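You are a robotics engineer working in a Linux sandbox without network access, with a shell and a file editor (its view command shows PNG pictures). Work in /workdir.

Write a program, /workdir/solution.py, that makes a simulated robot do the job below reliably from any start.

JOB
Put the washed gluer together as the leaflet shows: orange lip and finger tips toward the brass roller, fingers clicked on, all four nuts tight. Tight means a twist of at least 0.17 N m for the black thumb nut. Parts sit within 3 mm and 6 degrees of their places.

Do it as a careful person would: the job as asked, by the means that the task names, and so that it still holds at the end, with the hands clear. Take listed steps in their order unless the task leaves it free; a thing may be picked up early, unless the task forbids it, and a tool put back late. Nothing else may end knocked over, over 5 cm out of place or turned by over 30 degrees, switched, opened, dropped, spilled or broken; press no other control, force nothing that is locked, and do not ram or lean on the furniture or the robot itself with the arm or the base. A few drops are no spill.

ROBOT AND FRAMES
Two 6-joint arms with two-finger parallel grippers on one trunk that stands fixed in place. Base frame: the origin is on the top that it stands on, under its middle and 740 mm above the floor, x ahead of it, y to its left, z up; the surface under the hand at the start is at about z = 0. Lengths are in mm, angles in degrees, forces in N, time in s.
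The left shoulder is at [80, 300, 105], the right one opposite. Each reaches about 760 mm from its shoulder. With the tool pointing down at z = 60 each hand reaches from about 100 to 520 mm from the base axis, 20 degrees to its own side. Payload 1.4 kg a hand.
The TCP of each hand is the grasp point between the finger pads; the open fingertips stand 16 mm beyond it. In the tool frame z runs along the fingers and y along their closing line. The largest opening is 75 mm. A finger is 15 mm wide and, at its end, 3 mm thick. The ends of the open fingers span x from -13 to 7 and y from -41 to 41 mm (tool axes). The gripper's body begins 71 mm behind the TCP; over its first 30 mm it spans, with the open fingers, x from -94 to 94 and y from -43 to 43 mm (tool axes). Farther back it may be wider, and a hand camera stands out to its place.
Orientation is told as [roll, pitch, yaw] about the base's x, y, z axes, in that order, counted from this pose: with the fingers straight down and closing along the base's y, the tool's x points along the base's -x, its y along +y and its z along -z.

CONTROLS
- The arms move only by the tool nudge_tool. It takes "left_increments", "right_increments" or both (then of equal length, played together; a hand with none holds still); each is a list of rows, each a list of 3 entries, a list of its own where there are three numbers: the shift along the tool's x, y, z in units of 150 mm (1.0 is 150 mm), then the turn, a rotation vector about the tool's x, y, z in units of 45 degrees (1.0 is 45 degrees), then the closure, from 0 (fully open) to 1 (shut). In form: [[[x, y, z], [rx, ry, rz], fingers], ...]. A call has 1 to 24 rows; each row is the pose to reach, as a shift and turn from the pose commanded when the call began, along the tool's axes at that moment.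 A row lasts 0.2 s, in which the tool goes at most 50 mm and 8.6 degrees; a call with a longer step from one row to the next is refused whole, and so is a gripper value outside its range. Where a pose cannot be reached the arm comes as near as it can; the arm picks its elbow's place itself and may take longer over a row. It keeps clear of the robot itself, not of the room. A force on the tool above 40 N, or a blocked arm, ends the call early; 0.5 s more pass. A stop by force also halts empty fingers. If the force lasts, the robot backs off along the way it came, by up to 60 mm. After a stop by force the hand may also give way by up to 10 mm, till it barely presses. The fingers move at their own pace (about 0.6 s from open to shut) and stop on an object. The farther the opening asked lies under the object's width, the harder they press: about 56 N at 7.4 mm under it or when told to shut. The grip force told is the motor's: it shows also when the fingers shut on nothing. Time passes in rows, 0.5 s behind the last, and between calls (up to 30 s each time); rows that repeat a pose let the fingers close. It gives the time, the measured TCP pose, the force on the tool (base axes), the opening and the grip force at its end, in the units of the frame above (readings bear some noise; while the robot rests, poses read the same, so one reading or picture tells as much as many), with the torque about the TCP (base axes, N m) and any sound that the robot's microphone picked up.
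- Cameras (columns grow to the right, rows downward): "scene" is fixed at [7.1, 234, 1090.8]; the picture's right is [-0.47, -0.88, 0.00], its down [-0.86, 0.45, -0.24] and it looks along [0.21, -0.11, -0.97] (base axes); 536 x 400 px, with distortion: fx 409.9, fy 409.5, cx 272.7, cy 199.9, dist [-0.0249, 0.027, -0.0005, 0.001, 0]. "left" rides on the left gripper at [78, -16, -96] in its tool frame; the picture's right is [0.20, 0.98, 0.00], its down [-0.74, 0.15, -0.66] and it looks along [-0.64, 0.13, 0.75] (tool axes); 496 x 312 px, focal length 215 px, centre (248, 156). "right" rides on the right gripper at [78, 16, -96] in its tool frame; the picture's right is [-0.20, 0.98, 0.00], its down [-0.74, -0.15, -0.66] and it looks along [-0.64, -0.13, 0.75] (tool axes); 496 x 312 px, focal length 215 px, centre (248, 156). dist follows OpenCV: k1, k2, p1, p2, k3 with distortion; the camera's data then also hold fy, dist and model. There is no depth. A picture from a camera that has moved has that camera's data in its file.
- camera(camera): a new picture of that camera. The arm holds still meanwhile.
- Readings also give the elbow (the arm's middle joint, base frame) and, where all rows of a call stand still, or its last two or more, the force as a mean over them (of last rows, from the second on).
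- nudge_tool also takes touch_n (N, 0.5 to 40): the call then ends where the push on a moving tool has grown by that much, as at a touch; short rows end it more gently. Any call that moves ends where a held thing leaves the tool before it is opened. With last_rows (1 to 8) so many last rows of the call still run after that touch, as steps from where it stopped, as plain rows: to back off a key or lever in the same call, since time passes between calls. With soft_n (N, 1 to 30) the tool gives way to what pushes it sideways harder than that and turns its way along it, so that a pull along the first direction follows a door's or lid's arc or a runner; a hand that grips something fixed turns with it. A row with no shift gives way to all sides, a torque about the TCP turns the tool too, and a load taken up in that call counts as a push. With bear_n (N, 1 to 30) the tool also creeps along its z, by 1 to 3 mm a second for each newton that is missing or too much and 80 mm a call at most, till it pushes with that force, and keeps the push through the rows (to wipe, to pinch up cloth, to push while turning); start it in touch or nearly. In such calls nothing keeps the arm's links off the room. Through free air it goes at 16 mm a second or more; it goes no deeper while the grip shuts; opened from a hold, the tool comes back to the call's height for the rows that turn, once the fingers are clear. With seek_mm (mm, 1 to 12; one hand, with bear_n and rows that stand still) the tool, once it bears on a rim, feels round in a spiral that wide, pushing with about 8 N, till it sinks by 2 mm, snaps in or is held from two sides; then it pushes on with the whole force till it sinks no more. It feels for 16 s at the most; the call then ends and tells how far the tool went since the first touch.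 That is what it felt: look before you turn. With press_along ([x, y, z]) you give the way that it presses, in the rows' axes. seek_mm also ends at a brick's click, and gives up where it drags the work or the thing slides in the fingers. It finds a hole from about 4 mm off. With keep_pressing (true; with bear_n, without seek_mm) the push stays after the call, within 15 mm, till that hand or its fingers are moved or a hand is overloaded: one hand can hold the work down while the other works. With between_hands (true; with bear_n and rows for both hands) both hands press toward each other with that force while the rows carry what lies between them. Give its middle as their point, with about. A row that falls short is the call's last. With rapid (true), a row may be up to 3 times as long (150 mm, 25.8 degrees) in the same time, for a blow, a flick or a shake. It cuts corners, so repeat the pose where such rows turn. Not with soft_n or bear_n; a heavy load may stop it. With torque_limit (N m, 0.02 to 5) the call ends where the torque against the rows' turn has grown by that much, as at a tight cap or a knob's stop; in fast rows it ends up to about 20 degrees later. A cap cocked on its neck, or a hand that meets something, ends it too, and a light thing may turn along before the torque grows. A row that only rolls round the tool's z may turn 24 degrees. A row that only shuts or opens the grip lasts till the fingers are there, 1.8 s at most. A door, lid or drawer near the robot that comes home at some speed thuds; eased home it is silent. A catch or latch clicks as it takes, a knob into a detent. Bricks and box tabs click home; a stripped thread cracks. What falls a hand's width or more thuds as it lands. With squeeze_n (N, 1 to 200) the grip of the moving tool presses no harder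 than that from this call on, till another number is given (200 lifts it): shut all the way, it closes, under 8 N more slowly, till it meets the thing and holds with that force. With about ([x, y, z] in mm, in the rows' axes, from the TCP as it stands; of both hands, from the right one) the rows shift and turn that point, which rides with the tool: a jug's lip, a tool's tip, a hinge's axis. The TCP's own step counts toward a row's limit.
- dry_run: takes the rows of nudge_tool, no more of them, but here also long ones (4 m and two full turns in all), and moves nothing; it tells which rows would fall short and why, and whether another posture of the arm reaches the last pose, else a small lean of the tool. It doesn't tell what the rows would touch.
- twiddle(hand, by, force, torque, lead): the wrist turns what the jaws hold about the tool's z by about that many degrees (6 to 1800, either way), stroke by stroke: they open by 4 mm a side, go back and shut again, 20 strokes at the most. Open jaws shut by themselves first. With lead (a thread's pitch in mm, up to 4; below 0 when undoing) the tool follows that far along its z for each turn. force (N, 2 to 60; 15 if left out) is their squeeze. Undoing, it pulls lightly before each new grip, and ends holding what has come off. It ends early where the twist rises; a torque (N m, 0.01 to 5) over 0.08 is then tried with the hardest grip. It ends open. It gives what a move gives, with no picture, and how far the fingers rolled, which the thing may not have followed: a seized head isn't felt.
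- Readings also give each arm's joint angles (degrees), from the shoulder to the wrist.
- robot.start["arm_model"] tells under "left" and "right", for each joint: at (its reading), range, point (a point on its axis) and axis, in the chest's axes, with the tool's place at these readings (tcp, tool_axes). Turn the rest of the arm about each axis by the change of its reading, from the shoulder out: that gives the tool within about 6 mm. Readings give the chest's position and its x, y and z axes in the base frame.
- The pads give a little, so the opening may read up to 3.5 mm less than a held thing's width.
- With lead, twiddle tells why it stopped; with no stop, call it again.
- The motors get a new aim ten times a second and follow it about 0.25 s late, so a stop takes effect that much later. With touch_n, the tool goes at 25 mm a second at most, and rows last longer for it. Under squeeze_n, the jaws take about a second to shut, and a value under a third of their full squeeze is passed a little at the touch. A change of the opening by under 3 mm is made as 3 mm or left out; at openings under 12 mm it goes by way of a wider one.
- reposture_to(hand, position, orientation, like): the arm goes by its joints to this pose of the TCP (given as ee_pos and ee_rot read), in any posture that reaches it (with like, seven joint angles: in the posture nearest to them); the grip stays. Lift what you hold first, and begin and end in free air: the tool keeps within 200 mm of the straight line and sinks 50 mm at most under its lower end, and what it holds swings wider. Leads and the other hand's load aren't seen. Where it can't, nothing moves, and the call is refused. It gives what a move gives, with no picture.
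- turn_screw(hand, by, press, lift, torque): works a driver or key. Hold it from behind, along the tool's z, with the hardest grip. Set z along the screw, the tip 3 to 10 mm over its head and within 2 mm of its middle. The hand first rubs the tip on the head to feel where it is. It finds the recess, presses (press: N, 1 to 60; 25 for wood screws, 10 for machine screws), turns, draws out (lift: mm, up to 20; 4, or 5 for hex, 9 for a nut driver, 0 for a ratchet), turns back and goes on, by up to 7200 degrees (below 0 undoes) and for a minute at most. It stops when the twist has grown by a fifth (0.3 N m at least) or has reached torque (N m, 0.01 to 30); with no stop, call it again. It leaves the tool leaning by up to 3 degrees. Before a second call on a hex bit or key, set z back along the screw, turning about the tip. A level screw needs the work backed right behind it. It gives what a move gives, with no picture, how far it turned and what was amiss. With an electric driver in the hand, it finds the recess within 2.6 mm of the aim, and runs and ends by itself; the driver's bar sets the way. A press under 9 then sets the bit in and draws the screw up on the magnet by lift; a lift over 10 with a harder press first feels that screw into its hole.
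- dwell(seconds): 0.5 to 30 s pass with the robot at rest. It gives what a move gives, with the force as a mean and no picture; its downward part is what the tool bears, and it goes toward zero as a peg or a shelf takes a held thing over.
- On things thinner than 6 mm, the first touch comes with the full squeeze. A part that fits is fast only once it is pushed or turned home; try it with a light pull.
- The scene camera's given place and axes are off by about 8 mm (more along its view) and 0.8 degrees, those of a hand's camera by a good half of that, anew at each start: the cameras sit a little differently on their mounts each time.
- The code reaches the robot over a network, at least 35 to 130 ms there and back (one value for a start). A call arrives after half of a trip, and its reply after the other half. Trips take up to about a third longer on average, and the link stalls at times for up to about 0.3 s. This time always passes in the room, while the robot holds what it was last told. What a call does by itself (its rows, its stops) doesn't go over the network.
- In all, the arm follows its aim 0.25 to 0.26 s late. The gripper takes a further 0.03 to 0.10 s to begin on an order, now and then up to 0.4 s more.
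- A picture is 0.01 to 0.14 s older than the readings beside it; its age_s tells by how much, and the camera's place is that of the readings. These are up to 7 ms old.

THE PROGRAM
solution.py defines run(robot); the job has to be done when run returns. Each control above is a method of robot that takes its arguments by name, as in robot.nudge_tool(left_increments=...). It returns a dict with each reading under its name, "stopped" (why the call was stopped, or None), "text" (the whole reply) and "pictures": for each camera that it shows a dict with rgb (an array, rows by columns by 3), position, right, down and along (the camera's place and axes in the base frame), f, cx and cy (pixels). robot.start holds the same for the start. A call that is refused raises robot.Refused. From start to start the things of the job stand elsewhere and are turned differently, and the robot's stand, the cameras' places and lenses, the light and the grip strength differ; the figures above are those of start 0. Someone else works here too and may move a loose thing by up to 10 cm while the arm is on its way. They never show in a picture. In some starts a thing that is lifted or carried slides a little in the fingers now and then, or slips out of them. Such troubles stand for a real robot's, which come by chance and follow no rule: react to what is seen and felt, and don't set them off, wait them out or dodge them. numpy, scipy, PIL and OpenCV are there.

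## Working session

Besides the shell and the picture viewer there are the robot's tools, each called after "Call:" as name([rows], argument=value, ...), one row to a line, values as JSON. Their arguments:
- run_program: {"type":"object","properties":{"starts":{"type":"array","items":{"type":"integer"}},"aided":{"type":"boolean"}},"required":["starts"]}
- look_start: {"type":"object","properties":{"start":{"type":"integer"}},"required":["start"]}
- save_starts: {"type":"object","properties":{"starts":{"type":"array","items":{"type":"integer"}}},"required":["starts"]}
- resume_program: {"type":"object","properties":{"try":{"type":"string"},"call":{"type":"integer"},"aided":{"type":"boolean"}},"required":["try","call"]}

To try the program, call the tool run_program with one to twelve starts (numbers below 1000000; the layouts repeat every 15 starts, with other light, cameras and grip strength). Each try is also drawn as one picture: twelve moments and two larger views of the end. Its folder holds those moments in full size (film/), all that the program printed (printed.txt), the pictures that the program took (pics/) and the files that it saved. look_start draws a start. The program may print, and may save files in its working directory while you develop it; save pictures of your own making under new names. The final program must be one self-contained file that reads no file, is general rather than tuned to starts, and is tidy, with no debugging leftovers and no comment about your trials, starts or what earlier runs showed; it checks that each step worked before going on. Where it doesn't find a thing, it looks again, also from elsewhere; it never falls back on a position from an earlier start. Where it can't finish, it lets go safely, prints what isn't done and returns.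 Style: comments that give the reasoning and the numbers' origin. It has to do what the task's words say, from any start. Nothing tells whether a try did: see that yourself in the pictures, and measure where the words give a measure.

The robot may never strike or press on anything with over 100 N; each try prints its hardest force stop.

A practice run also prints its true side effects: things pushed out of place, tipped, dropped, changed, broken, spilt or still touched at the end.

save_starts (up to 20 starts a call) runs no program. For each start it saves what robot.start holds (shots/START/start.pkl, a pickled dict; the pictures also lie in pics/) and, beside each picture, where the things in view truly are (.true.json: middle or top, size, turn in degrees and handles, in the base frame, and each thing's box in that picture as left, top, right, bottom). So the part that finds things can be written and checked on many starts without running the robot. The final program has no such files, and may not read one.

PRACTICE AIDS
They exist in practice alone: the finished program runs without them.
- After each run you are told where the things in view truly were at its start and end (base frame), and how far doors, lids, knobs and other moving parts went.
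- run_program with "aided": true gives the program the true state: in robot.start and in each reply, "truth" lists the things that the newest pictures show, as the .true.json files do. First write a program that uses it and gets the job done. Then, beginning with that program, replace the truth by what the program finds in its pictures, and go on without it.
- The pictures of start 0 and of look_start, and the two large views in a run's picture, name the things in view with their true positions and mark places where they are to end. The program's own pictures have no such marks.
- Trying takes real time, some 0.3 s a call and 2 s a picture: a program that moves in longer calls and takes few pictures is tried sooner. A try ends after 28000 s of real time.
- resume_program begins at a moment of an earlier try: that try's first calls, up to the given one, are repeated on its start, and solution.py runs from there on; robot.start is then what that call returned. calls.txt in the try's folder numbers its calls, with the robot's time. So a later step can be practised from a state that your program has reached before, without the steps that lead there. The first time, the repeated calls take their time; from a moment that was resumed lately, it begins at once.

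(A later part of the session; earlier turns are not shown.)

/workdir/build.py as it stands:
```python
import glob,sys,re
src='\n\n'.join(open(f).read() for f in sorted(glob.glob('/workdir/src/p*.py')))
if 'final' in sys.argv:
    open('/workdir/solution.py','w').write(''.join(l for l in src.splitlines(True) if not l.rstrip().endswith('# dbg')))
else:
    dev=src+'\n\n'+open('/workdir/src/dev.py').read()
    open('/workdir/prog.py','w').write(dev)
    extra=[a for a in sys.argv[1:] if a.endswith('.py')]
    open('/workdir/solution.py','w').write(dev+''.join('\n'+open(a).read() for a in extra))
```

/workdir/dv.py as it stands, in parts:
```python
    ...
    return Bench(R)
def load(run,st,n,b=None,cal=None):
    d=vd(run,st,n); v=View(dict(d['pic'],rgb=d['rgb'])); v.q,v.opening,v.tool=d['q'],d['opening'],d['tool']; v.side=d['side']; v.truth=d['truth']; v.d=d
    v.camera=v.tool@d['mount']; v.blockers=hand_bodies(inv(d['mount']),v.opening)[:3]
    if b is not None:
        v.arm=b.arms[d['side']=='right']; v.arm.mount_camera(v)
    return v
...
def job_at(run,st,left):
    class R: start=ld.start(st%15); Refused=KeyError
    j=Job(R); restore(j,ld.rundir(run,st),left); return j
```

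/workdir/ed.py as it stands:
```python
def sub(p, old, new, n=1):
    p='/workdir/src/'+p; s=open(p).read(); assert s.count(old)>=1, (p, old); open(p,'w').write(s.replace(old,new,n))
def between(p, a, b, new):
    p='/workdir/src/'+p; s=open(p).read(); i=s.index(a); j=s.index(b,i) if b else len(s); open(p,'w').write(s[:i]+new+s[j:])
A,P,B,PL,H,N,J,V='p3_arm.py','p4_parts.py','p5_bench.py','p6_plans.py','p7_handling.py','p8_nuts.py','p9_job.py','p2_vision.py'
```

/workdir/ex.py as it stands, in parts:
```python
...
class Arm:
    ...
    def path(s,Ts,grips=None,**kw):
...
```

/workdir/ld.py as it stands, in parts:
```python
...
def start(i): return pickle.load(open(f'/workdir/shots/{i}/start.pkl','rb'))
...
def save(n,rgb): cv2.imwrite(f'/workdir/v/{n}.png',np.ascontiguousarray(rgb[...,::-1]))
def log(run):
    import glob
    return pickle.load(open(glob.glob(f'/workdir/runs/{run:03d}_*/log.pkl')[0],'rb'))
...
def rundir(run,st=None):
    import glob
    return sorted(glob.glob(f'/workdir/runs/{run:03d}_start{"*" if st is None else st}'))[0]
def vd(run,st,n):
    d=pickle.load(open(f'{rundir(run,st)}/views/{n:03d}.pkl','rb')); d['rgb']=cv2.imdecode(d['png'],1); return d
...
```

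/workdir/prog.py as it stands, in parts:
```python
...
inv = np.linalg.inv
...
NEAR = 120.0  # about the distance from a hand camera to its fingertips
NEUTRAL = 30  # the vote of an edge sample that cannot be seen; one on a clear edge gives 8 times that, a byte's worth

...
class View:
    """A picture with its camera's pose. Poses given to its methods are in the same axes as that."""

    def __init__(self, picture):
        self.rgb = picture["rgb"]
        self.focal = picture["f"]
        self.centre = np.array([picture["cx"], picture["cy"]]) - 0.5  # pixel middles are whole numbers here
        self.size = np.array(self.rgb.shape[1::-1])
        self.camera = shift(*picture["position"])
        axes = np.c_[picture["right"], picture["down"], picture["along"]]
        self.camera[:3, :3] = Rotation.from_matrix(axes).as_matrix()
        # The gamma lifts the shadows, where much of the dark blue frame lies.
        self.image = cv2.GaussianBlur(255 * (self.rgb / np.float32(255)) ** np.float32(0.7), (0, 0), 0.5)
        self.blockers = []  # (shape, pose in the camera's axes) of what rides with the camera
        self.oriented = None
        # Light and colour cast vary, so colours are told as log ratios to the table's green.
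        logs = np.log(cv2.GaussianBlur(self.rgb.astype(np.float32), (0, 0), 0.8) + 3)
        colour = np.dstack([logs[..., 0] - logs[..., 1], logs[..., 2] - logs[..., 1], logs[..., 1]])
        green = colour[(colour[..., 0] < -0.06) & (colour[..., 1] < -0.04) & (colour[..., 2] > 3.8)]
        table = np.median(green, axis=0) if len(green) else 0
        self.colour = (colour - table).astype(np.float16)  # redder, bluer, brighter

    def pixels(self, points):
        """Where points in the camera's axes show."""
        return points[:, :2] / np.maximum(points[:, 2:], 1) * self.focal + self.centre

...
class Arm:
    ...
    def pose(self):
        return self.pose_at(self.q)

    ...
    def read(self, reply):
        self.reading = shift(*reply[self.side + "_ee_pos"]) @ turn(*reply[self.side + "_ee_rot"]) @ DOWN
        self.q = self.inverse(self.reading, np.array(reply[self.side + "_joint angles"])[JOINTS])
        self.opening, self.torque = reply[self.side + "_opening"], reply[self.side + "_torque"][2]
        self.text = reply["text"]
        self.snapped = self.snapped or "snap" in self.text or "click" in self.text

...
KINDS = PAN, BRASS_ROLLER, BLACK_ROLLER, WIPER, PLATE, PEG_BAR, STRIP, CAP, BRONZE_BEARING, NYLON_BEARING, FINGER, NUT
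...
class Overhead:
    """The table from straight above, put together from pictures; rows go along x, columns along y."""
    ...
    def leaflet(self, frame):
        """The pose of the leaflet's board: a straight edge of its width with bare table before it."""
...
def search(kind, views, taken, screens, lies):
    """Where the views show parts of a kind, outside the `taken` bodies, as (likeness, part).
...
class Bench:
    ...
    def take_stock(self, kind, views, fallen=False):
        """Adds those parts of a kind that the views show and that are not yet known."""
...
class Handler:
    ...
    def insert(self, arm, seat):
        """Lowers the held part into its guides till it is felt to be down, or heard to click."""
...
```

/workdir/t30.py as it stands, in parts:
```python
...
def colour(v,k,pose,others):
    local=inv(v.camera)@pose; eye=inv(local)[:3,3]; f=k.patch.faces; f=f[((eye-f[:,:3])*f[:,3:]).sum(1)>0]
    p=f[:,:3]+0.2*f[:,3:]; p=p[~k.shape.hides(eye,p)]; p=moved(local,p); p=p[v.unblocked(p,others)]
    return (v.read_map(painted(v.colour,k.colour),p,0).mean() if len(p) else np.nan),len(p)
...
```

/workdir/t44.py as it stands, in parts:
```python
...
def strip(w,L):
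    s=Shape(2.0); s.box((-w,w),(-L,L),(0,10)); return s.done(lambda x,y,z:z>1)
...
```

```bash
cd /workdir; ls shots | tr '\n' ' '; ls runs/031_start94/pics | head -5; cat src/p3*.py | sed -n 1,140p
```

```text
0 1 10 11 12 13 14 2 3 4 5 5000 5001 5002 5003 5004 5005 5006 5007 5008 5009 5010 5011 5012 5013 5014 5015 5016 5017 5018 5019 6 7 8 9 000_left.json
000_left.png
000_right.json
000_right.png
000_scene.json
# ---------------------------------------------------------------------------------------------
# The arms
# ---------------------------------------------------------------------------------------------

JOINTS = [0, 1, 3, 4, 5, 6]  # the readings' third joint is a dummy
OPEN = 75.0
STIFFNESS = np.array([80.0, 85, 80, 10, 10, 10])  # N m per radian, from the joints' give under a load
STRAIGHTEST = 39.0  # with the elbow bent less than this, the readings go off by 5 to 15 mm
FRICTION = 0.1  # degrees by which a sliding joint trails its aim
# A joint sticks up to 0.4 degrees off its aim. A shake that dies away leaves it in the middle.
SHAKE = np.outer([0.9, -0.8, 0.7, -0.6, 0.5, -0.4, 0.3, 0], [1, 1, -1, 1, 1, 1])


class Arm:
    """One arm. Its methods take true poses and allow for the errors of the readings."""

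    def __init__(self, robot, side):
        self.robot, self.side = robot, side
        self.sign = 1 if side == "left" else -1
        model, chest = robot.start["arm_model"][side], np.round(robot.start["chest position"])
        self.rest, self.range = np.array(model["at"])[JOINTS], np.array(model["range"], float)[JOINTS]
        self.range[2, 0] = STRAIGHTEST
        axes, points = np.array(model["axis"])[JOINTS], np.array(model["point"])[JOINTS] + chest
        self.foot = points[0] * [1, 1, 0]
        self.screws = np.zeros((6, 4, 4))
        for screw, axis, point in zip(self.screws, axes / norm(axes, axis=1, keepdims=True), points):
            screw[:3] = np.c_[skew(axis), np.cross(point, axis)]
        self.rest_pose = shift(*model["tcp"] + chest)
        self.rest_pose[:3, :3] = Rotation.from_matrix(np.array(model["tool_axes"]).T).as_matrix()
        self.set_errors(np.zeros(18))
        self.q, self.snapped = self.rest, False
        self.read(robot.start)
        self.mount = self.told_mount = inv(self.reading) @ View(robot.start["pictures"][side]).camera
        self.aim, self.aim_known = self.reading, False  # the commanded pose, which no reply tells
        self.goal = self.q  # where the joints are meant to be
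        self.trim = np.zeros(6)  # what the aim needs beyond that, in degrees
        self.weight, self.load_point = 0.0, np.zeros(3)  # the load, and its place in the tool's axes
        self.grip = OPEN  # the opening asked for
        self.held = None
        self.stop = ""  # why a move was last cut short

    # Kinematics

    def set_errors(self, errors):
        """The readings' errors: six joint offsets, a move of the tool and a move of the foot (radians)."""
        self.errors, self.offsets = errors, np.degrees(errors[:6])
        # The range binds both the reading, which is commanded, and the true angle, which meets the end stop.
        self.limits = self.range - np.c_[np.minimum(self.offsets, 0), np.maximum(self.offsets, 0)]
        self.tool_error, self.foot_error = twist(errors[6:12]), about(self.foot, twist(errors[12:]))

    def forward(self, q):
        """The pose that is read at these joint angles, and the joints' motions in the tool's axes."""
        t = np.radians(q - self.rest)[:, None, None]
        turns = np.eye(4) + np.sin(t) * self.screws + (1 - np.cos(t)) * (self.screws @ self.screws)
        chain = [self.rest_pose]
        for T in turns[::-1]:
            chain.append(T @ chain[-1])
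        outer = np.array(chain[5::-1])
        motions = inv(outer) @ self.screws @ outer
        return chain[-1], motions[:, [0, 1, 2, 2, 0, 1], [3, 3, 3, 1, 2, 0]].T

    def inverse(self, pose, q):
        scale = np.array([1, 1, 1, 200, 200, 200])  # the wrist is about 200 mm long
        for _ in range(25):
            here, J = self.forward(q)
            error, J = scale * untwist(inv(here) @ pose), scale[:, None] * J
            if abs(error).max() < 0.01:
                return q
            step = np.degrees(np.linalg.solve(J.T @ J + 9 * np.eye(6), J.T @ error))
            q = q + step * min(1, 25 / abs(step).max())
        return None

    def pose_at(self, q):
        return self.foot_error @ self.forward(q + self.offsets)[0] @ self.tool_error

    def joints_for(self, pose, near=None, spare=1.0):
        """Joint angles for a true pose, or None if it would leave less than `spare` degrees to a limit."""
        if near is None:
            bearing = self.bearing_of(pose[:3, 3])
            roll = (yaw_of(pose @ DOWN) - bearing + 180) % 360 - 180
            near = np.array([-self.sign * bearing, 30, 80, 60, 90, self.sign * roll])
        q = self.inverse(inv(self.foot_error) @ pose @ inv(self.tool_error), near + self.offsets)
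        return None if q is None or self.spare(q - self.offsets) < spare else q - self.offsets

    def needs(self, pose, near=None):
        q = self.joints_for(pose, near, spare=0.5)
        if q is None:
            raise Trouble("it is out of reach")
        return q

    def spare(self, q):
        return min((q - self.limits[:, 0]).min(), (self.limits[:, 1] - q).min())

    def bearing_of(self, point):
        return np.degrees(np.arctan2(point[1] - self.foot[1], point[0] - self.foot[0]))

    def lifted(self, q, height):
        """Joint angles that much higher, or None; the tool leans as far as the joints' ranges need it."""
        pose, spare = raised(self.pose_at(q), height), min(4, self.spare(q))
        higher = self.joints_for(pose, q, spare)
        if higher is not None:
            return higher
        low, high = (self.limits + [spare - 0.01, 0.01 - spare]).T
        nearest = least_squares(lambda each: untwist(inv(pose) @ self.pose_at(each)) * [1, 1, 1, 10, 10, 10], q,
                                bounds=(low, high))
        return nearest.x if norm(nearest.fun[:3]) < 2 else None

    def give(self, q, force):
        """By how much the aim must lead the joints for the tool to exert a force at the load point."""
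        J = self.forward(q)[1]
        force = (self.foot_error @ self.forward(q + self.offsets)[0])[:3, :3].T @ force
        return np.degrees(J.T @ np.r_[force, np.cross(self.load_point, force)] / 1000 / STIFFNESS)

    # Commands

    @property
    def pose(self):
        return self.pose_at(self.q)

    @property
    def lag(self):
        """How far the load point is from its goal, in the base's axes."""
        return moved(self.pose, self.load_point) - moved(self.pose_at(self.goal), self.load_point)

    def read(self, reply):
        self.reading = shift(*reply[self.side + "_ee_pos"]) @ turn(*reply[self.side + "_ee_rot"]) @ DOWN
        self.q = self.inverse(self.reading, np.array(reply[self.side + "_joint angles"])[JOINTS])
        self.opening, self.torque = reply[self.side + "_opening"], reply[self.side + "_torque"][2]
        self.text = reply["text"]
        self.snapped = self.snapped or "snap" in self.text or "click" in self.text

    def rows(self, poses):
        steps = [untwist(inv(self.aim) @ pose) for pose in poses]
        for last, x in zip(steps, steps[1:]):
            if norm(x[3:] - last[3:]) > np.pi:  # past half a turn, a rotation vector flips
                x[3:] *= 1 - 2 * np.pi / norm(x[3:])
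        return {self.side + "_increments": [[list(x[:3] / 150), list(np.degrees(x[3:]) / 45), 1 - self.grip / OPEN]
                                            for x in steps]}

    def send(self, aims):
```

```bash
cd /workdir && export OMP_NUM_THREADS=1 OPENBLAS_NUM_THREADS=1 && sed -n 225,285p src/p3_arm.py && cat > t70.py <<'E'
import glob,cv2,numpy as np,os,re,pickle
from ld import grid as tiles, save
F={}
for f in glob.glob('runs/*_start*/pics/000_left.png')+glob.glob('shots/*/pics/000_left.png'):
    d=f.split('/')[1]; st=int(d.split('start')[-1]); F.setdefault(st,f)
R=[]
for st in sorted(F):
  for side in ('left','right'):
    f=F[st].replace('left',side)
    if not os.path.exists(f): continue
    rgb=cv2.imread(f)[...,::-1]
    logs=np.log(cv2.GaussianBlur(rgb.astype(np.float32),(0,0),.8)+3); c=np.dstack([logs[...,0]-logs[...,1],logs[...,2]-logs[...,1],logs[...,1]])
    br=c[c[...,2]>3.8]
    H,ex,ey=np.histogram2d(br[:,0],br[:,1],60,[(-.6,.6)]*2); H=cv2.GaussianBlur(H,(0,0),1.5); i,j=np.unravel_index(H.argmax(),H.shape); m=np.array([ex[i],ey[j]])+.01
    near=br[np.abs(br[:,:2]-m).max(1)<.06]; t=np.median(near,0)
    H2=H.copy(); cv2.circle(H2,(int(j),int(i)),6,0,-1)
    g=rgb.astype(np.float32)[...,1]; mask=(np.abs(c[...,:2]-m).max(2)<.06)&(c[...,2]>3.8); mask=cv2.erode(mask.astype(np.uint8),np.ones((7,7)))>0
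    grain=(g-cv2.GaussianBlur(g,(0,0),1.5))[mask].std()
    gx=np.hypot(cv2.Sobel(g,5,1,0),cv2.Sobel(g,5,0,1))/8; g2=cv2.GaussianBlur(g,(0,0),2); gy=np.hypot(cv2.Sobel(g2,5,1,0),cv2.Sobel(g2,5,0,1))/8
    sharp=np.percentile(gx,99.5)/np.percentile(gy,99.5)
    R.append((st,side=='right',*t,len(near)/c[...,0].size,H2.max()/H.max(),grain,sharp,(rgb.max(2)>=254).mean()))
R=np.array(R); pickle.dump((R,F),open('t70.pkl','wb')); np.set_printoptions(precision=2,suppress=True,linewidth=200)
print(len(R)); names='redder bluer bright share second grain sharp sat'.split()
for k,n in enumerate(names):
    o=np.argsort(R[:,k+2]); print(n,np.percentile(R[:,k+2],[0,5,25,50,75,95,100]),'low',[(int(R[i,0]),int(R[i,1])) for i in o[:4]],'high',[(int(R[i,0]),int(R[i,1])) for i in o[-4:]])
E
python3 t70.py
```

```text
                break
        note('   go', attempt, lag, self.weight, self.trim)  # dbg
        if norm(lag) > 5:
            self.relax(likely)
            self.aim_known = False
            raise Trouble("the hand is held up")

    def relax(self, weight):
        """Stops pushing: the arm stays where it is and bears this weight."""
        self.goal, self.weight, self.trim = self.q, weight, np.zeros(6)
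        self.send([self.aim_for(self.goal)] * 2)

    def set_grip(self, opening, squeeze=200):
        self.grip = float(np.clip(opening, 0, OPEN))
        self.read(self.robot.nudge_tool(**self.rows([self.aim] * 3), squeeze_n=squeeze))

    def picture(self):
        view = View(self.robot.camera(camera=self.side)["pictures"][self.side])
        view.arm, view.q, view.opening = self, self.q, self.opening
        self.mount_camera(view)
        keep(self, view)  # dbg
        return view

    def mount_camera(self, view):
        view.tool = self.pose_at(view.q)
        view.camera = view.tool @ self.mount
        view.blockers = hand_bodies(inv(self.mount), view.opening)[:3]

    def calibrate_camera(self):
        """Finds the camera's place on the hand from the outlines of the fingers at three openings."""
        views = []
        for opening in (15, 45, OPEN):
            self.set_grip(opening)
            views.append(self.picture())
        fit = fit_hand(views, inv(self.told_mount))
        note('mount', self.side, fit.share, untwist(fit.pose @ self.told_mount) * U)  # dbg
        self.mount = inv(fit.pose)
        return fit.share > 0.75  # a wrong place gives 0.65 at most, the right one 0.85 or more


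def fit_hand(views, told):
    """The tool's pose in the camera's axes. It is up to 11 mm off the told one along each axis, but hardly turned."""
    for view in views:
        view.camera, view.blockers = np.eye(4), []
    offsets = grid(19, 1.0, np.eye(3))
    votes = sum(view.votes(JAW, told @ jaw, offsets) for view in views for jaw in jaw_poses(view.opening))
    prior, fits = np.diag(sigmas(4, 0.5) ** -2.0), []
    for _ in range(8):
        best = offsets[votes.argmax()]
        votes[norm(offsets - best, axis=1) < 2.5] = 0
        tool = shift(*best) @ told
        for reach in (4, 3, 2, 2, 1.5, 1.5):
            parts = []
            for view in views:
                jaws = [tool @ jaw for jaw in jaw_poses(view.opening)]
                for jaw, other in (jaws, jaws[::-1]):
                    parts.append(view.equations(view.visible_edges(JAW, jaw, [(JAW, other)]), jaw, np.eye(4), reach))
            H, g, share = (sum(column) for column in zip(*parts))
            tool = twist(np.linalg.solve(H + prior, g - prior @ untwist(tool @ inv(told)))) @ tool
        fits.append(Fit(tool, share / len(parts)))
    return max(fits, key=lambda fit: fit.share)
242
redder [-0.26 -0.22 -0.18 -0.16 -0.14 -0.09  0.06] low [(70, 0), (8, 0), (63, 0), (78, 0)] high [(66, 1), (44, 0), (59, 0), (22, 0)]
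bluer [-0.25 -0.22 -0.18 -0.16 -0.13 -0.09  0.01] low [(68, 1), (66, 1), (9, 0), (88, 1)] high [(45, 0), (44, 0), (15, 0), (97, 0)]
bright [4.24 4.57 4.71 4.79 4.9  4.99 5.33] low [(16, 0), (30, 0), (70, 0), (7, 0)] high [(32, 1), (39, 1), (59, 1), (94, 1)]
share [0.3  0.33 0.4  0.46 0.55 0.59 0.62] low [(0, 0), (30, 0), (90, 0), (5010, 0)] high [(5001, 1), (75, 1), (51, 1), (66, 1)]
second [0.12 0.2  0.31 0.45 0.67 0.92 0.99] low [(17, 1), (51, 1), (46, 1), (5010, 1)] high [(31, 0), (45, 0), (44, 0), (22, 0)]
grain [ 0.99  1.22  1.53  1.91  2.3   2.83 13.12] low [(27, 0), (5009, 0), (87, 0), (11, 1)] high [(44, 0), (97, 0), (15, 0), (45, 0)]
sharp [1.75 1.97 2.18 2.41 2.7  3.02 3.37] low [(27, 0), (67, 0), (68, 0), (5006, 0)] high [(68, 1), (93, 1), (5018, 1), (12, 1)]
sat [0.   0.   0.   0.   0.01 0.04 0.08] low [(0, 0), (6, 1), (7, 0), (7, 1)] high [(93, 1), (39, 1), (43, 0), (94, 1)]
```

```bash
cd /workdir && export OMP_NUM_THREADS=1 OPENBLAS_NUM_THREADS=1 && cat > t71.py <<'E'
import glob,cv2,numpy as np,os,re,pickle
from ld import grid as tiles, save
_,F=pickle.load(open('t70.pkl','rb')); R=[]
def col(rgb):
    logs=np.log(cv2.GaussianBlur(rgb.astype(np.float32),(0,0),.8)+3); return np.dstack([logs[...,0]-logs[...,1],logs[...,2]-logs[...,1],logs[...,1]])
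for st in sorted(F):
  for side in ('left','right'):
    f=F[st].replace('left',side)
    if not os.path.exists(f): continue
    rgb=cv2.imread(f)[...,::-1]; c=col(rgb)
    br=c[(c[...,2]>3.8)]
    H,ex,ey=np.histogram2d(br[:,0],br[:,1],60,[(-.6,.6)]*2); H=cv2.GaussianBlur(H,(0,0),1.5)
    X,Y=np.meshgrid(ex[:-1]+.01,ey[:-1]+.01,indexing='ij'); H=H*np.exp(-8*np.maximum(X+Y,-.35)); i,j=np.unravel_index(H.argmax(),H.shape); m=np.array([X[i,j],Y[i,j]])
    near=br[np.abs(br[:,:2]-m).max(1)<.06]; t=np.median(near,0)
    low=c[250:,120:380].reshape(-1,3); low=low[low[:,2]<t[2]-.5]; h=np.median(low,0)
    R.append((st,side=='right',*t,*(t-h),len(near)/c[...,0].size,len(low),t[0]+t[1],t[0]-t[1]))
R=np.array(R); np.set_printoptions(precision=2,suppress=True,linewidth=200)
names='redder bluer bright dr db dl share nlow sum diff'.split()
for k,n in enumerate(names):
    o=np.argsort(R[:,k+2]); print(n,np.percentile(R[:,k+2],[0,1,5,25,50,75,95,99,100]),'low',[(int(R[i,0]),int(R[i,1])) for i in o[:4]],'high',[(int(R[i,0]),int(R[i,1])) for i in o[-4:]])
T=[]
for st,s in ((66,1),(94,1),(59,1),(16,0),(30,0),(70,0),(27,0),(68,1),(45,0)):
    im=cv2.imread(F[st].replace('left','right' if s else 'left'))[::-1,::-1,::-1].copy(); cv2.putText(im,f'{st} {s}',(5,20),0,.6,(255,255,0),2); T.append(im)
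save('a',tiles(T,3))
E
python3 t71.py
```

```text
redder [-0.26 -0.24 -0.22 -0.18 -0.16 -0.14 -0.11 -0.07  0.01] low [(70, 0), (8, 0), (63, 0), (78, 0)] high [(64, 0), (39, 1), (68, 1), (66, 1)]
bluer [-0.25 -0.25 -0.22 -0.18 -0.16 -0.13 -0.1  -0.08 -0.07] low [(68, 1), (66, 1), (9, 0), (88, 1)] high [(97, 0), (70, 0), (100, 0), (15, 1)]
bright [4.24 4.5  4.57 4.71 4.79 4.89 4.99 5.07 5.33] low [(16, 0), (30, 0), (70, 0), (7, 0)] high [(32, 1), (39, 1), (59, 1), (94, 1)]
dr [-0.17 -0.17 -0.16 -0.16 -0.15 -0.14 -0.11 -0.07 -0.04] low [(48, 1), (77, 0), (5009, 0), (59, 0)] high [(35, 1), (52, 1), (17, 1), (26, 0)]
db [-0.12 -0.11 -0.11 -0.1  -0.09 -0.07 -0.03 -0.01 -0.01] low [(97, 0), (100, 0), (5011, 0), (4, 1)] high [(86, 0), (26, 0), (52, 1), (17, 1)]
dl [0.65 0.7  0.78 0.88 0.97 1.04 1.23 1.33 1.39] low [(8, 1), (47, 1), (10, 1), (5016, 1)] high [(18, 0), (70, 0), (1, 0), (4, 0)]
share [0.3  0.31 0.32 0.39 0.46 0.55 0.59 0.6  0.62] low [(0, 0), (30, 0), (90, 0), (5010, 0)] high [(75, 1), (30, 1), (51, 1), (66, 1)]
nlow [ 8867.   10074.16 11641.95 12795.25 13849.5  14508.75 15417.7  15884.63 16079.  ] low [(92, 0), (5014, 1), (59, 0), (37, 1)] high [(5007, 1), (61, 1), (46, 1), (5002, 1)]
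sum [-0.4  -0.38 -0.37 -0.34 -0.32 -0.3  -0.27 -0.25 -0.24] low [(69, 0), (35, 0), (88, 1), (95, 1)] high [(100, 1), (97, 0), (93, 1), (66, 1)]
diff [-0.19 -0.15 -0.12 -0.04  0.    0.04  0.1   0.15  0.26] low [(70, 0), (15, 1), (8, 0), (100, 0)] high [(39, 1), (9, 0), (68, 1), (66, 1)]
```

View /workdir/v/a.png

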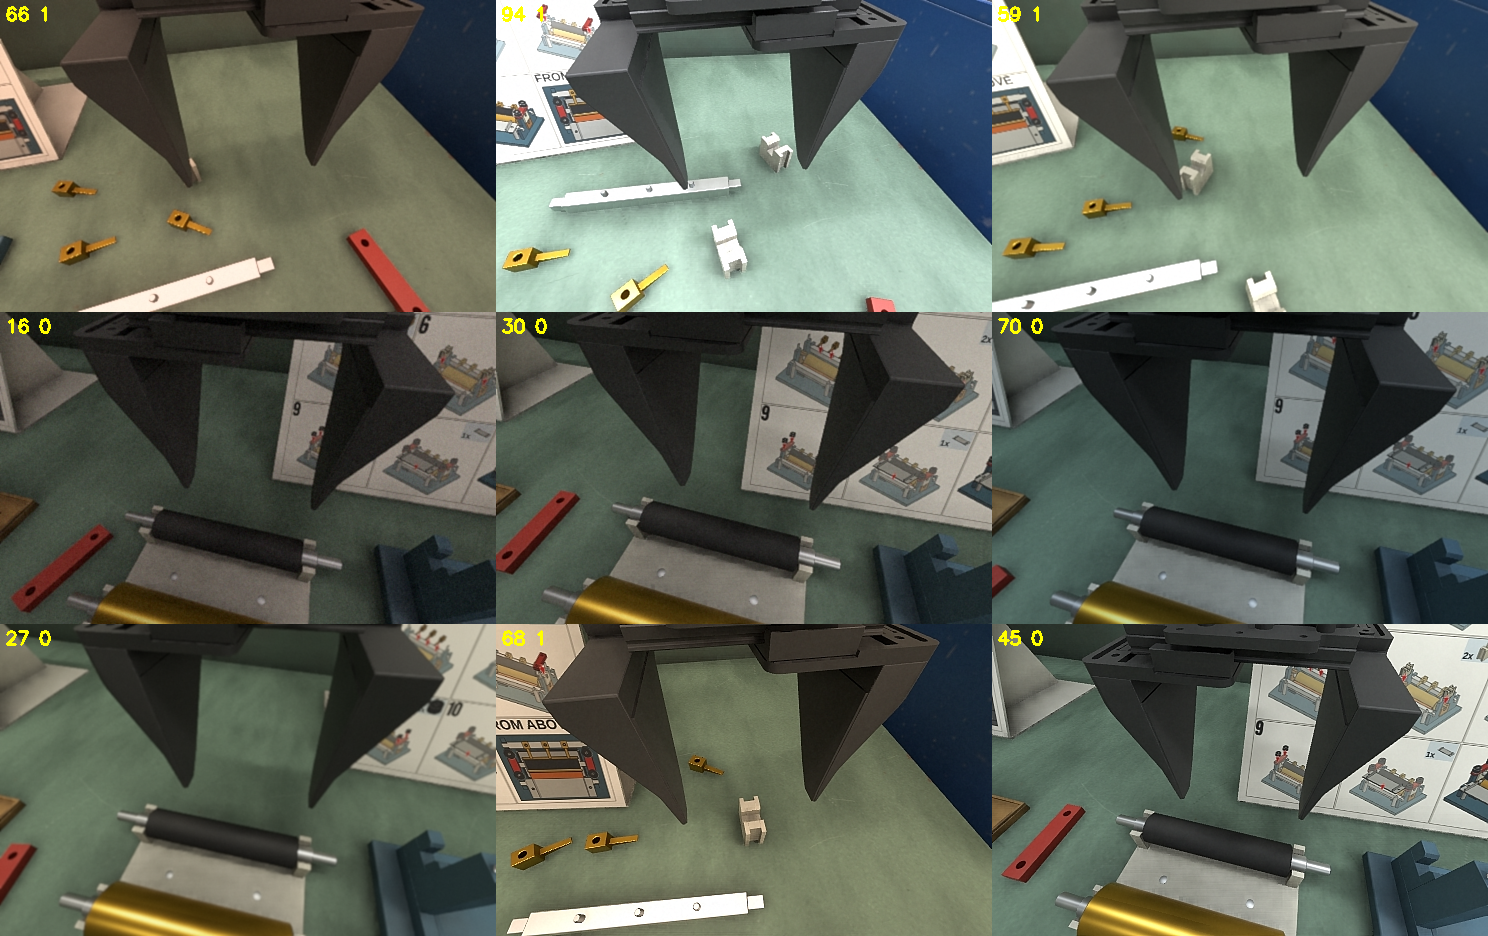

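```bash
cd /workdir && export OMP_NUM_THREADS=1 OPENBLAS_NUM_THREADS=1 && cat > t72.py <<'E'
import glob,cv2,numpy as np,os,pickle
np.set_printoptions(precision=2,suppress=True,linewidth=200)
def col(rgb):
    logs=np.log(cv2.GaussianBlur(rgb.astype(np.float32),(0,0),.8)+3); return np.dstack([logs[...,0]-logs[...,1],logs[...,2]-logs[...,1],logs[...,1]])
def old(c):
    g=c[(c[...,0]<-.06)&(c[...,1]<-.04)&(c[...,2]>3.8)]; return np.median(g,0) if len(g) else np.zeros(3)
def first(c):
    s=c[...,0]+c[...,1]; return np.median(c[(s<-.18)&(s>-.5)&(c[...,2]>np.percentile(c[...,2],25))],0)
def new(c,t):
    g=c[(np.abs(c-t)<(.08,.08,1.0)).all(2)]; return (np.median(g,0) if len(g)>1500 else t),len(g)/c[...,0].size
for run in ('035_start66','035_start68','031_start94','031_start100','031_start97','035_start67','030_start64'):
  for side in ('left','right'):
    F=sorted(glob.glob(f'runs/{run}/pics/*_{side}.png'),key=lambda f:int(os.path.basename(f).split('_')[0])); t=first(col(cv2.imread(F[0])[...,::-1])); D=[];E=[];S=[]
    for f in F[::max(1,len(F)//25)]:
        c=col(cv2.imread(f)[...,::-1]); n,s=new(c,t); D.append(n-old(c)); E.append(n-t); S.append(s)
    print(run,side,t,'vs old',np.min(D,0),np.max(D,0),'vs start',np.min(E,0),np.max(E,0),'share %.3f'%min(S))
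E
python3 t72.py
```

```text
035_start66 left [-0.1  -0.19  4.76] vs old [ 0.   -0.   -0.01] [ 0.  0. -0.] vs start [-0.    0.   -0.02] [0.01 0.02 0.19] share 0.265
035_start66 right [ 0.01 -0.25  4.79] vs old [ 0.08 -0.21  0.26] [ 0.11 -0.17  0.96] vs start [-0.   -0.01 -0.17] [0.01 0.   0.07] share 0.320
035_start68 left [-0.13 -0.22  4.82] vs old [-0. -0. -0.] [0.   0.   0.01] vs start [-0.   -0.   -0.16] [0.02 0.02 0.04] share 0.241
035_start68 right [-0.06 -0.25  4.81] vs old [ 0.    0.   -0.08] [0.01 0.01 0.04] vs start [-0.   -0.01 -0.19] [0.   0.   0.02] share 0.196
031_start94 left [-0.16 -0.12  4.9 ] vs old [-0. -0.  0.] [-0.    0.    0.01] vs start [-0.   -0.   -0.13] [0.02 0.01 0.12] share 0.216
031_start94 right [-0.16 -0.09  5.33] vs old [-0. -0.  0.] [-0.   -0.    0.04] vs start [-0.01 -0.01 -0.14] [-0.    0.    0.07] share 0.234
031_start100 left [-0.22 -0.07  4.63] vs old [-0.   -0.   -0.02] [0. 0. 0.] vs start [-0.  -0.  -0.1] [0.01 0.02 0.06] share 0.213
031_start100 right [-0.16 -0.09  4.77] vs old [-0. -0. -0.] [0. 0. 0.] vs start [-0.01 -0.01 -0.26] [ 0.01  0.01 -0.  ] share 0.189
031_start97 left [-0.17 -0.08  4.72] vs old [-0.   -0.   -0.01] [0.   0.   0.01] vs start [-0.01 -0.   -0.18] [0.01 0.02 0.1 ] share 0.223
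031_start97 right [-0.17 -0.1   4.89] vs old [-0. -0.  0.] [-0.    0.    0.01] vs start [-0.01 -0.   -0.3 ] [ 0.01  0.   -0.  ] share 0.186
035_start67 left [-0.13 -0.22  4.76] vs old [-0.   -0.   -0.01] [0.   0.   0.02] vs start [-0.01 -0.   -0.2 ] [0.   0.01 0.07] share 0.162
035_start67 right [-0.12 -0.23  4.77] vs old [ 0. -0. -0.] [0.   0.   0.01] vs start [-0.01 -0.01 -0.16] [0.01 0.   0.12] share 0.193
030_start64 left [-0.08 -0.19  4.65] vs old [ 0.   -0.   -0.03] [ 0.  0. -0.] vs start [-0.   -0.   -0.21] [0.01 0.02 0.17] share 0.214
030_start64 right [-0.11 -0.18  4.82] vs old [ 0.   -0.   -0.01] [0. 0. 0.] vs start [-0.   -0.01 -0.18] [0.01 0.   0.08] share 0.238
```

```bash
cd /workdir && export OMP_NUM_THREADS=1 OPENBLAS_NUM_THREADS=1 && cat > /tmp/ed1.py <<'E'
import sys; sys.path.insert(0,'/workdir')
from ed import *
sub(V, '''    """A picture with its camera's pose. Poses given to its methods are in the same axes as that."""

    def __init__(self, picture):
''', '''    """A picture with its camera's pose. Poses given to its methods are in the same axes as that.

    table: the table's colour in the same camera's first picture
    """

    def __init__(self, picture, table=None):
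''')
between(V, "        green = colour[(colour[..., 0] < -0.06)", "    def pixels", '''        if table is None:
            # A cast trades red for blue, so their sum tells the table (about -0.33) from grey (0) and brass (-0.9).
            green = abs(colour[..., 0] + colour[..., 1] + 0.33) < 0.15
        else:
            green = (abs(colour - table) < (0.08, 0.08, 1.0)).all(2)
        self.table = np.median(colour[green], axis=0) if green.any() else table
        self.colour = (colour - self.table).astype(np.float16)  # redder, bluer, brighter
        # Glare washes the cast out, so what is overexposed and pale is taken for white.
        self.colour[(self.rgb.max(2) > 250) & (self.rgb.min(2) > 200), :2] = WHITE

''')
sub(V, "NEUTRAL = 30", "WHITE = 0.16, 0.1  # by how much white is redder and bluer than the table\nNEUTRAL = 30")
sub(A, '''        self.mount = self.told_mount = inv(self.reading) @ View(robot.start["pictures"][side]).camera
''', '''        first = View(robot.start["pictures"][side])
        self.table = first.table  # as this camera shows it
        self.mount = self.told_mount = inv(self.reading) @ first.camera
''')
sub(A, '''View(self.robot.camera(camera=self.side)["pictures"][self.side])''', '''View(self.robot.camera(camera=self.side)["pictures"][self.side], self.table)''')
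E
python3 /tmp/ed1.py && python3 build.py && python3 - <<'E'
s=open('/workdir/dv.py').read()
s=s.replace("d=vd(run,st,n); v=View(dict(d['pic'],rgb=d['rgb']));","d=vd(run,st,n); v=View(dict(d['pic'],rgb=d['rgb']),tint(run,st,d));")
s=s.replace("def load(run","""TINT={}
def tint(run,st,d):
    import glob,os
    k=run,st,d['side']
    if k not in TINT:
        f=sorted(glob.glob(f"{ld.rundir(run,st)}/pics/*_{d['side']}.png"),key=lambda f:int(os.path.basename(f).split('_')[0]))[0]
        TINT[k]=View(dict(d['pic'],rgb=cv2.imread(f)[...,::-1].copy())).table
    return TINT[k]
def load(run""")
open('/workdir/dv.py','w').write(s)
E
cat > t73.py <<'E'
from dv import *
import prog,sys,re
prog.note=lambda *a: print(*[f'{x:.2f}' if isinstance(x,(float,np.floating)) else x for x in a])
for run,st in [tuple(map(int,a.split(','))) for a in sys.argv[1:]]:
    job=job_at(run,st,19); b=job.bench; d=pickle.load(open(ld.rundir(run,st)+'/state/19.pkl','rb'))
    V=[load(run,st,n,b) for n in range(d['n'])]; V=[v for v in V if v.opening>70]
    print(run,st,len(V),[a.round(2) for k,a in TINT.items() if k[:2]==(run,st)])
    print(''.join(l[10:] for l in open(ld.rundir(run,st)+'/notes.txt').readlines()[:110] if 'stock' in l))
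    b.parts=[]; b.fixtures=b.fixtures[:3]; b.bare=Overhead(V,0); print(b.bare.leaflet(b.frame)[0][:2,3], b.leaflet[0][1][:2,3])
    for k in KINDS: b.take_stock(k,V)
E
python3 t73.py 35,66 35,68
```

```text
35 66 32 [array([-0.1 , -0.19,  4.74], dtype=float32), array([ 0.01, -0.25,  4.79], dtype=float32)]
stock glue pan 0.99@152,270,-1,-2/0
stock brass roller 0.82@298,322,24,1/0
stock black roller 0.72@370,329,25,2/0
stock wiper bar 0.69@255,-190,-0,-3/0
stock feed plate 0.42@334,323,10,1/0
stock peg bar 0.41@350,318,-0,1/0
stock strip 0.41@338,348,0,0/0
stock red cap 0.97@400,468,-0,159/0 0.68@331,-391,-0,16/0
stock bronze bearing 0.93@199,402,-0,-9/0 0.73@99,444,-0,169/0 0.46@336,585,0,96/0
stock nylon bearing 0.45@327,393,0,1/0 0.33@339,260,-0,1/0 0.11@159,10,-0,138/0
stock brass finger 0.69@108,476,0,-86/0 0.67@406,-214,-0,63/0 0.67@464,-81,-0,77/0 0.63@389,-119,-0,105/0
stock thumb nut 0.98@235,238,0,-0/0 0.96@203,110,0,-0/0 0.94@128,60,0,0/0 0.58@151,3,-0,0/0 0.30@61,211,-0,-0/0

[500. 156.] [500. 154.]
stock glue pan 0.99@152,270,-1,-2/0 0.41@90,-109,0,178/0
stock brass roller 0.82@298,322,24,1/0
stock black roller 0.82@371,321,24,1/0
stock wiper bar 0.99@255,-190,-0,-3/0
stock feed plate 0.89@84,-109,-0,-1/0
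stock peg bar 0.87@340,-201,0,8/0
stock strip 0.98@216,-172,-0,2/0 0.41@338,348,-0,2/0
stock red cap 0.98@331,-391,-0,16/0 0.97@400,468,-0,159/0
stock bronze bearing 0.93@199,402,-0,-9/0 0.83@97,454,-0,168/0 0.46@336,585,0,96/0
stock nylon bearing 0.89@227,-347,0,173/0 0.85@467,-218,0,28/0 0.28@221,-209,0,91/0
stock brass finger 0.97@405,-215,-0,63/0 0.96@464,-81,-0,77/0 0.91@389,-118,-0,106/0
stock thumb nut 0.98@235,238,0,-0/0 0.96@203,110,0,-0/0 0.94@128,60,0,0/0 0.81@151,3,-0,-0/0 0.34@55,366,-0,-0/0
35 68 30 [array([-0.13, -0.22,  4.79], dtype=float32), array([-0.06, -0.25,  4.8 ], dtype=float32)]
stock glue pan 0.70@192,288,-0,2/0 0.35@140,-152,0,7/0
stock brass roller 0.56@313,312,25,-2/0
stock black roller 0.70@385,312,25,-2/0
stock wiper bar 0.90@267,-178,-1,-10/0
stock feed plate 0.90@142,-146,-1,8/0
stock peg bar 0.89@347,-208,-0,173/0
stock strip 0.98@210,-177,-1,-1/0 0.41@348,291,0,-0/0
stock red cap 0.95@141,-345,0,148/0 0.95@296,493,0,164/0
stock bronze bearing 0.79@251,397,0,17/0 0.73@173,415,-0,21/0 0.42@369,569,-0,-171/0
stock nylon bearing 0.96@407,-312,-0,-2/0 0.87@259,-366,-0,165/0 0.38@209,-227,-0,175/0
stock brass finger 0.96@419,-104,-0,109/0 0.96@418,-164,-0,89/0 0.96@501,-266,-0,59/0
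stock thumb nut 0.94@181,85,0,0/0 0.89@194,165,-0,-0/0 0.85@203,37,0,-0/0 0.82@131,60,-0,-0/0 0.33@66,-212,0,-0/0

[492.  20.] [492.  18.]
stock glue pan 0.70@192,288,-0,2/0 0.27@140,-152,0,7/0
stock brass roller 0.56@313,312,25,-2/0
stock black roller 0.70@385,312,25,-2/0
stock wiper bar 0.90@267,-178,-1,-10/0
stock feed plate 0.90@142,-146,-1,8/0
stock peg bar 0.88@348,-209,0,173/0
stock strip 0.98@210,-177,-1,-1/0 0.41@348,291,0,-0/0
stock red cap 0.95@141,-345,0,148/0 0.95@296,493,0,164/0
stock bronze bearing 0.79@251,397,0,17/0 0.73@173,415,-0,21/0 0.42@369,569,-0,-171/0
stock nylon bearing 0.96@407,-312,-0,-2/0 0.87@259,-366,-0,165/0 0.38@209,-227,-0,175/0
stock brass finger 0.96@419,-104,-0,109/0 0.96@418,-164,-0,89/0 0.95@501,-266,-0,59/0 0.40@479,-285,0,-128/0
stock thumb nut 0.93@203,37,0,-0/0 0.93@181,85,0,0/0 0.88@194,165,-0,-0/0 0.82@131,60,-0,-0/0 0.33@66,-212,0,-0/0
```

```bash
cd /workdir && cat > t74.py <<'E'
import glob,re,collections,numpy as np
N={'glue pan':1,'brass roller':1,'black roller':1,'wiper bar':1,'feed plate':1,'peg bar':1,'strip':1,'red cap':2,'bronze bearing':2,'nylon bearing':2,'brass finger':3,'thumb nut':4}
T=collections.defaultdict(list);F=collections.defaultdict(list);LY=collections.defaultdict(list);W=[]
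for f in sorted(glob.glob('runs/0[23]*/notes.txt')):
    r=f.split('/')[1]
    if int(r[:3])<24 or r in('035_start66',): continue
    seen=set(); kind=None
    for l in open(f):
        m=re.search(r'stock ([a-z ]+?)( \d|$)',l.strip())
        if m and m.group(1) not in seen and len(seen)<12:
            k=m.group(1); seen.add(k); s=[float(x) for x in re.findall(r'(\d\.\d\d)[^@ ]*@',l)]
            T[k].append((s[N[k]-1] if len(s)>=N[k] else 0,r[2:].replace('_start',':')))
            if len(s)>N[k]: F[k].append((s[N[k]],r[2:].replace('_start',':')))
        m=re.search(r'== ([a-z ]+) \(',l)
        if m: kind=m.group(1)
        m=re.search(r' lying (\S+) (\S+)',l)
        if m and kind: LY[kind].append((float(m.group(2)),r[2:].replace('_start',':')))
for k in N: print(k,len(T[k]),'true',sorted(T[k])[:5],'\n     false',sorted(F[k])[::-1][:4],'\n     lying',[x for x in sorted(LY[k]) if .35<x[0]<.62][:12])
E
python3 t74.py
```

```text
glue pan 45 true [(0.66, '0:91'), (0.7, '5:68'), (0.75, '5:67'), (0.76, '5:49'), (0.78, '8:77')] 
     false [(0.57, '5:93'), (0.52, '8:78'), (0.48, '8:81'), (0.46, '4:47')] 
     lying []
brass roller 44 true [(0.56, '5:68'), (0.6, '0:91'), (0.63, '5:67'), (0.63, '6:57'), (0.66, '8:77')] 
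     false [(0.47, '5:49')] 
     lying []
black roller 42 true [(0.7, '5:68'), (0.73, '5:67'), (0.73, '6:57'), (0.76, '0:64'), (0.76, '0:91')] 
     false [(0.29, '4:45')] 
     lying []
wiper bar 42 true [(0.71, '5:67'), (0.78, '6:53'), (0.81, '6:54'), (0.82, '4:46'), (0.83, '4:50')] 
     false [] 
     lying [(0.61, '5:45')]
feed plate 42 true [(0.72, '5:67'), (0.84, '0:91'), (0.85, '6:57'), (0.86, '4:49'), (0.87, '0:64')] 
     false [] 
     lying [(0.46, '4:45'), (0.5, '4:45'), (0.51, '4:45'), (0.52, '4:45'), (0.52, '4:45'), (0.53, '4:45'), (0.53, '4:45'), (0.54, '4:45'), (0.54, '4:45'), (0.55, '4:45'), (0.55, '4:45'), (0.55, '4:45')]
peg bar 42 true [(0.61, '6:57'), (0.72, '8:79'), (0.73, '4:42'), (0.73, '5:42'), (0.76, '4:46')] 
     false [] 
     lying []
strip 33 true [(0.49, '0:63'), (0.49, '0:91'), (0.49, '8:77'), (0.53, '5:45'), (0.53, '6:59')] 
     false [(0.59, '5:72'), (0.57, '6:54'), (0.55, '8:82'), (0.54, '8:79')] 
     lying []
red cap 42 true [(0.75, '5:67'), (0.83, '6:53'), (0.86, '6:54'), (0.87, '0:91'), (0.87, '4:46')] 
     false [] 
     lying []
bronze bearing 42 true [(0.69, '4:45'), (0.69, '5:36'), (0.7, '0:85'), (0.72, '5:42'), (0.73, '5:68')] 
     false [(0.68, '5:45'), (0.62, '0:85'), (0.59, '6:58'), (0.58, '8:80')] 
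     lying []
nylon bearing 42 true [(0.71, '4:46'), (0.74, '0:63'), (0.74, '6:57'), (0.79, '0:85'), (0.79, '8:79')] 
     false [(0.65, '4:46'), (0.58, '8:78'), (0.57, '5:45'), (0.55, '4:45')] 
     lying [(0.54, '6:57')]
brass finger 41 true [(0.74, '6:62'), (0.75, '6:54'), (0.77, '6:53'), (0.78, '4:46'), (0.78, '4:50')] 
     false [(0.78, '4:45'), (0.72, '5:45'), (0.66, '8:79'), (0.63, '8:84')] 
     lying [(0.55, '4:46'), (0.61, '5:45')]
thumb nut 41 true [(0.65, '6:59'), (0.69, '6:57'), (0.7, '0:89'), (0.7, '5:67'), (0.71, '0:63')] 
     false [(0.56, '4:45'), (0.45, '8:83'), (0.42, '4:48'), (0.42, '0:65')] 
     lying [(0.5, '5:67'), (0.61, '6:51')]
```

```bash
cd /workdir && for f in runs/02[4-9]*/notes.txt runs/03[05]*/notes.txt; do grep -m1 "stock bronze" $f | sed "s|^.*bearing|$(echo $f | cut -d/ -f2)|"; done | awk '{split($3,a,"@"); split($4,b,"@"); if ($4!="") print a[1]-b[1], $0}' | sort -n | head -8; for f in runs/02[4-9]*/notes.txt runs/03[05]*/notes.txt; do grep -m1 "stock nylon" $f | sed "s|^.*bearing|$(echo $f | cut -d/ -f2)|"; done | awk '{split($3,a,"@"); split($4,b,"@"); if ($4!="") print a[1]-b[1], $0}' | sort -n | head -5;  for f in runs/02[4-9]*/notes.txt runs/03[05]*/notes.txt; do grep -m1 "stock brass finger" $f | sed "s|^.*finger|$(echo $f | cut -d/ -f2)|"; done | awk '{split($4,a,"@"); split($5,b,"@"); if ($5!="") print a[1]-b[1], $0}' | sort -n | head -5; grep -h "TROUBLE" runs/035_start{93,67,68,69,72}/notes.txt; grep -B3 "TROUBLE" runs/035_start{67,72}/notes.txt | cut -c1-200
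```

```text
0.08 030_start85 0.93@246,448,-0,3/0 0.70@144,408,-0,-8/0 0.62@373,550,0,96/0
0.15 025_start45 0.90@220,481,-0,4/0 0.83@240,401,0,166/0 0.68@393,537,0,-86/0
0.16 024_start45 0.87@221,476,0,7 0.69@241,401,-0,165 0.53@314,529,0,15
0.17 026_start62 0.91@350,492,-0,11/0 0.73@154,425,-0,155/0 0.56@377,549,0,88/0
0.17 028_start79 0.85@244,400,-0,171/0 0.73@201,506,-0,24/0 0.56@357,557,0,91/0
0.25 025_start36 0.88@200,402,-0,-9/0 0.69@98,454,-0,167/0 0.44@343,581,0,77/0
0.25 026_start54 0.95@213,430,-0,2/0 0.77@135,411,-0,16/0 0.52@360,579,0,103/0
0.27 035_start66 0.93@199,402,-0,-9/0 0.73@99,444,-0,169/0 0.46@336,585,0,96/0
0.06 024_start46 0.77@549,-315,-0,23 0.71@533,-300,0,19 0.65@335,-357,0,-2
0.22 035_start66 0.45@327,393,0,1/0 0.33@339,260,-0,1/0 0.11@159,10,-0,138/0
0.24 030_start63 0.80@207,-349,-0,164/0 0.74@464,-337,0,161/0 0.50@351,384,-0,-1/0
0.28 030_start85 0.80@324,-347,0,156/0 0.79@464,-354,0,-2/0 0.51@356,382,-0,-1/0
0.3 026_start62 0.86@377,-320,0,38/0 0.82@198,-354,0,27/0 0.52@359,382,0,-1/0
0.04 035_start66 0.69@108,476,0,-86/0 0.67@406,-214,-0,63/0 0.67@464,-81,-0,77/0 0.63@389,-119,-0,105/0
0.14 026_start62 0.91@414,-103,-0,80/0 0.90@433,-162,-0,95/0 0.74@495,-257,-0,119/0 0.60@396,541,-0,-103/0
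0.17 024_start45 0.96@434,-108,-0,87 0.96@417,-179,-0,75 0.95@504,-210,-0,59 0.78@208,507,0,-89
0.19 024_start46 0.97@442,-79,-0,78 0.80@451,-177,-0,95 0.78@478,-241,-0,88 0.59@390,549,-0,-93
0.21 028_start79 0.91@358,-194,-0,122/0 0.88@468,36,-0,108/0 0.87@401,-101,-0,93/0 0.66@377,549,-0,-98/0
[177 p48] TROUBLE it is not where it was
[195 p53] TROUBLE stopped in row 5 (left hand): the held thing left the tool; the commanded pose is now the measured one
[427 p94] TROUBLE it is not where it was
[1170 p176] TROUBLE it is not where it was
[139 p41] TROUBLE it is not where it was
[110 p34] TROUBLE it is not where it was
runs/035_start67/notes.txt-[421 p93] step 11 clock 660.70
runs/035_start67/notes.txt-[421 p93] == brass finger ('right', (0, 0, 3), 180, -7) False rest  [140.  20.   0.   0.   0. -60.]
runs/035_start67/notes.txt-[427 p94]   lying 0.15 0.05 172 [-5.07 -2.58  0.    0.03 -0.03 -0.16]
runs/035_start67/notes.txt:[427 p94] TROUBLE it is not where it was
--
runs/035_start67/notes.txt-[1168 p175]   lying 0.98 0.93 130 [-0.24  1.18  0.04  0.05 -0.01  0.04]
runs/035_start67/notes.txt-[1169 p175]    go 0 [-0.47 -0.17  0.11] 0.03 [-0.01 -0.01  0.02 -0.02 -0.   -0.02]
runs/035_start67/notes.txt-[1170 p176]   lying 0.84 0.50 130 [ 0.82  0.41 -0.29 -0.07  0.04 -0.08]
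runs/035_start67/notes.txt:[1170 p176] TROUBLE it is not where it was
--
runs/035_start72/notes.txt-[106 p33] step 19 clock 116.70
runs/035_start72/notes.txt-[106 p33] == glue pan ('left', (37, 19, 15), 270, 0) True seat  [352.04  65.35  14.1    0.     0.     1.42]
runs/035_start72/notes.txt-[110 p34]   lying 0.29 0.17 235 [-2.44 -6.4  -0.27  0.13  0.15 -0.14]
runs/035_start72/notes.txt:[110 p34] TROUBLE it is not where it was
```

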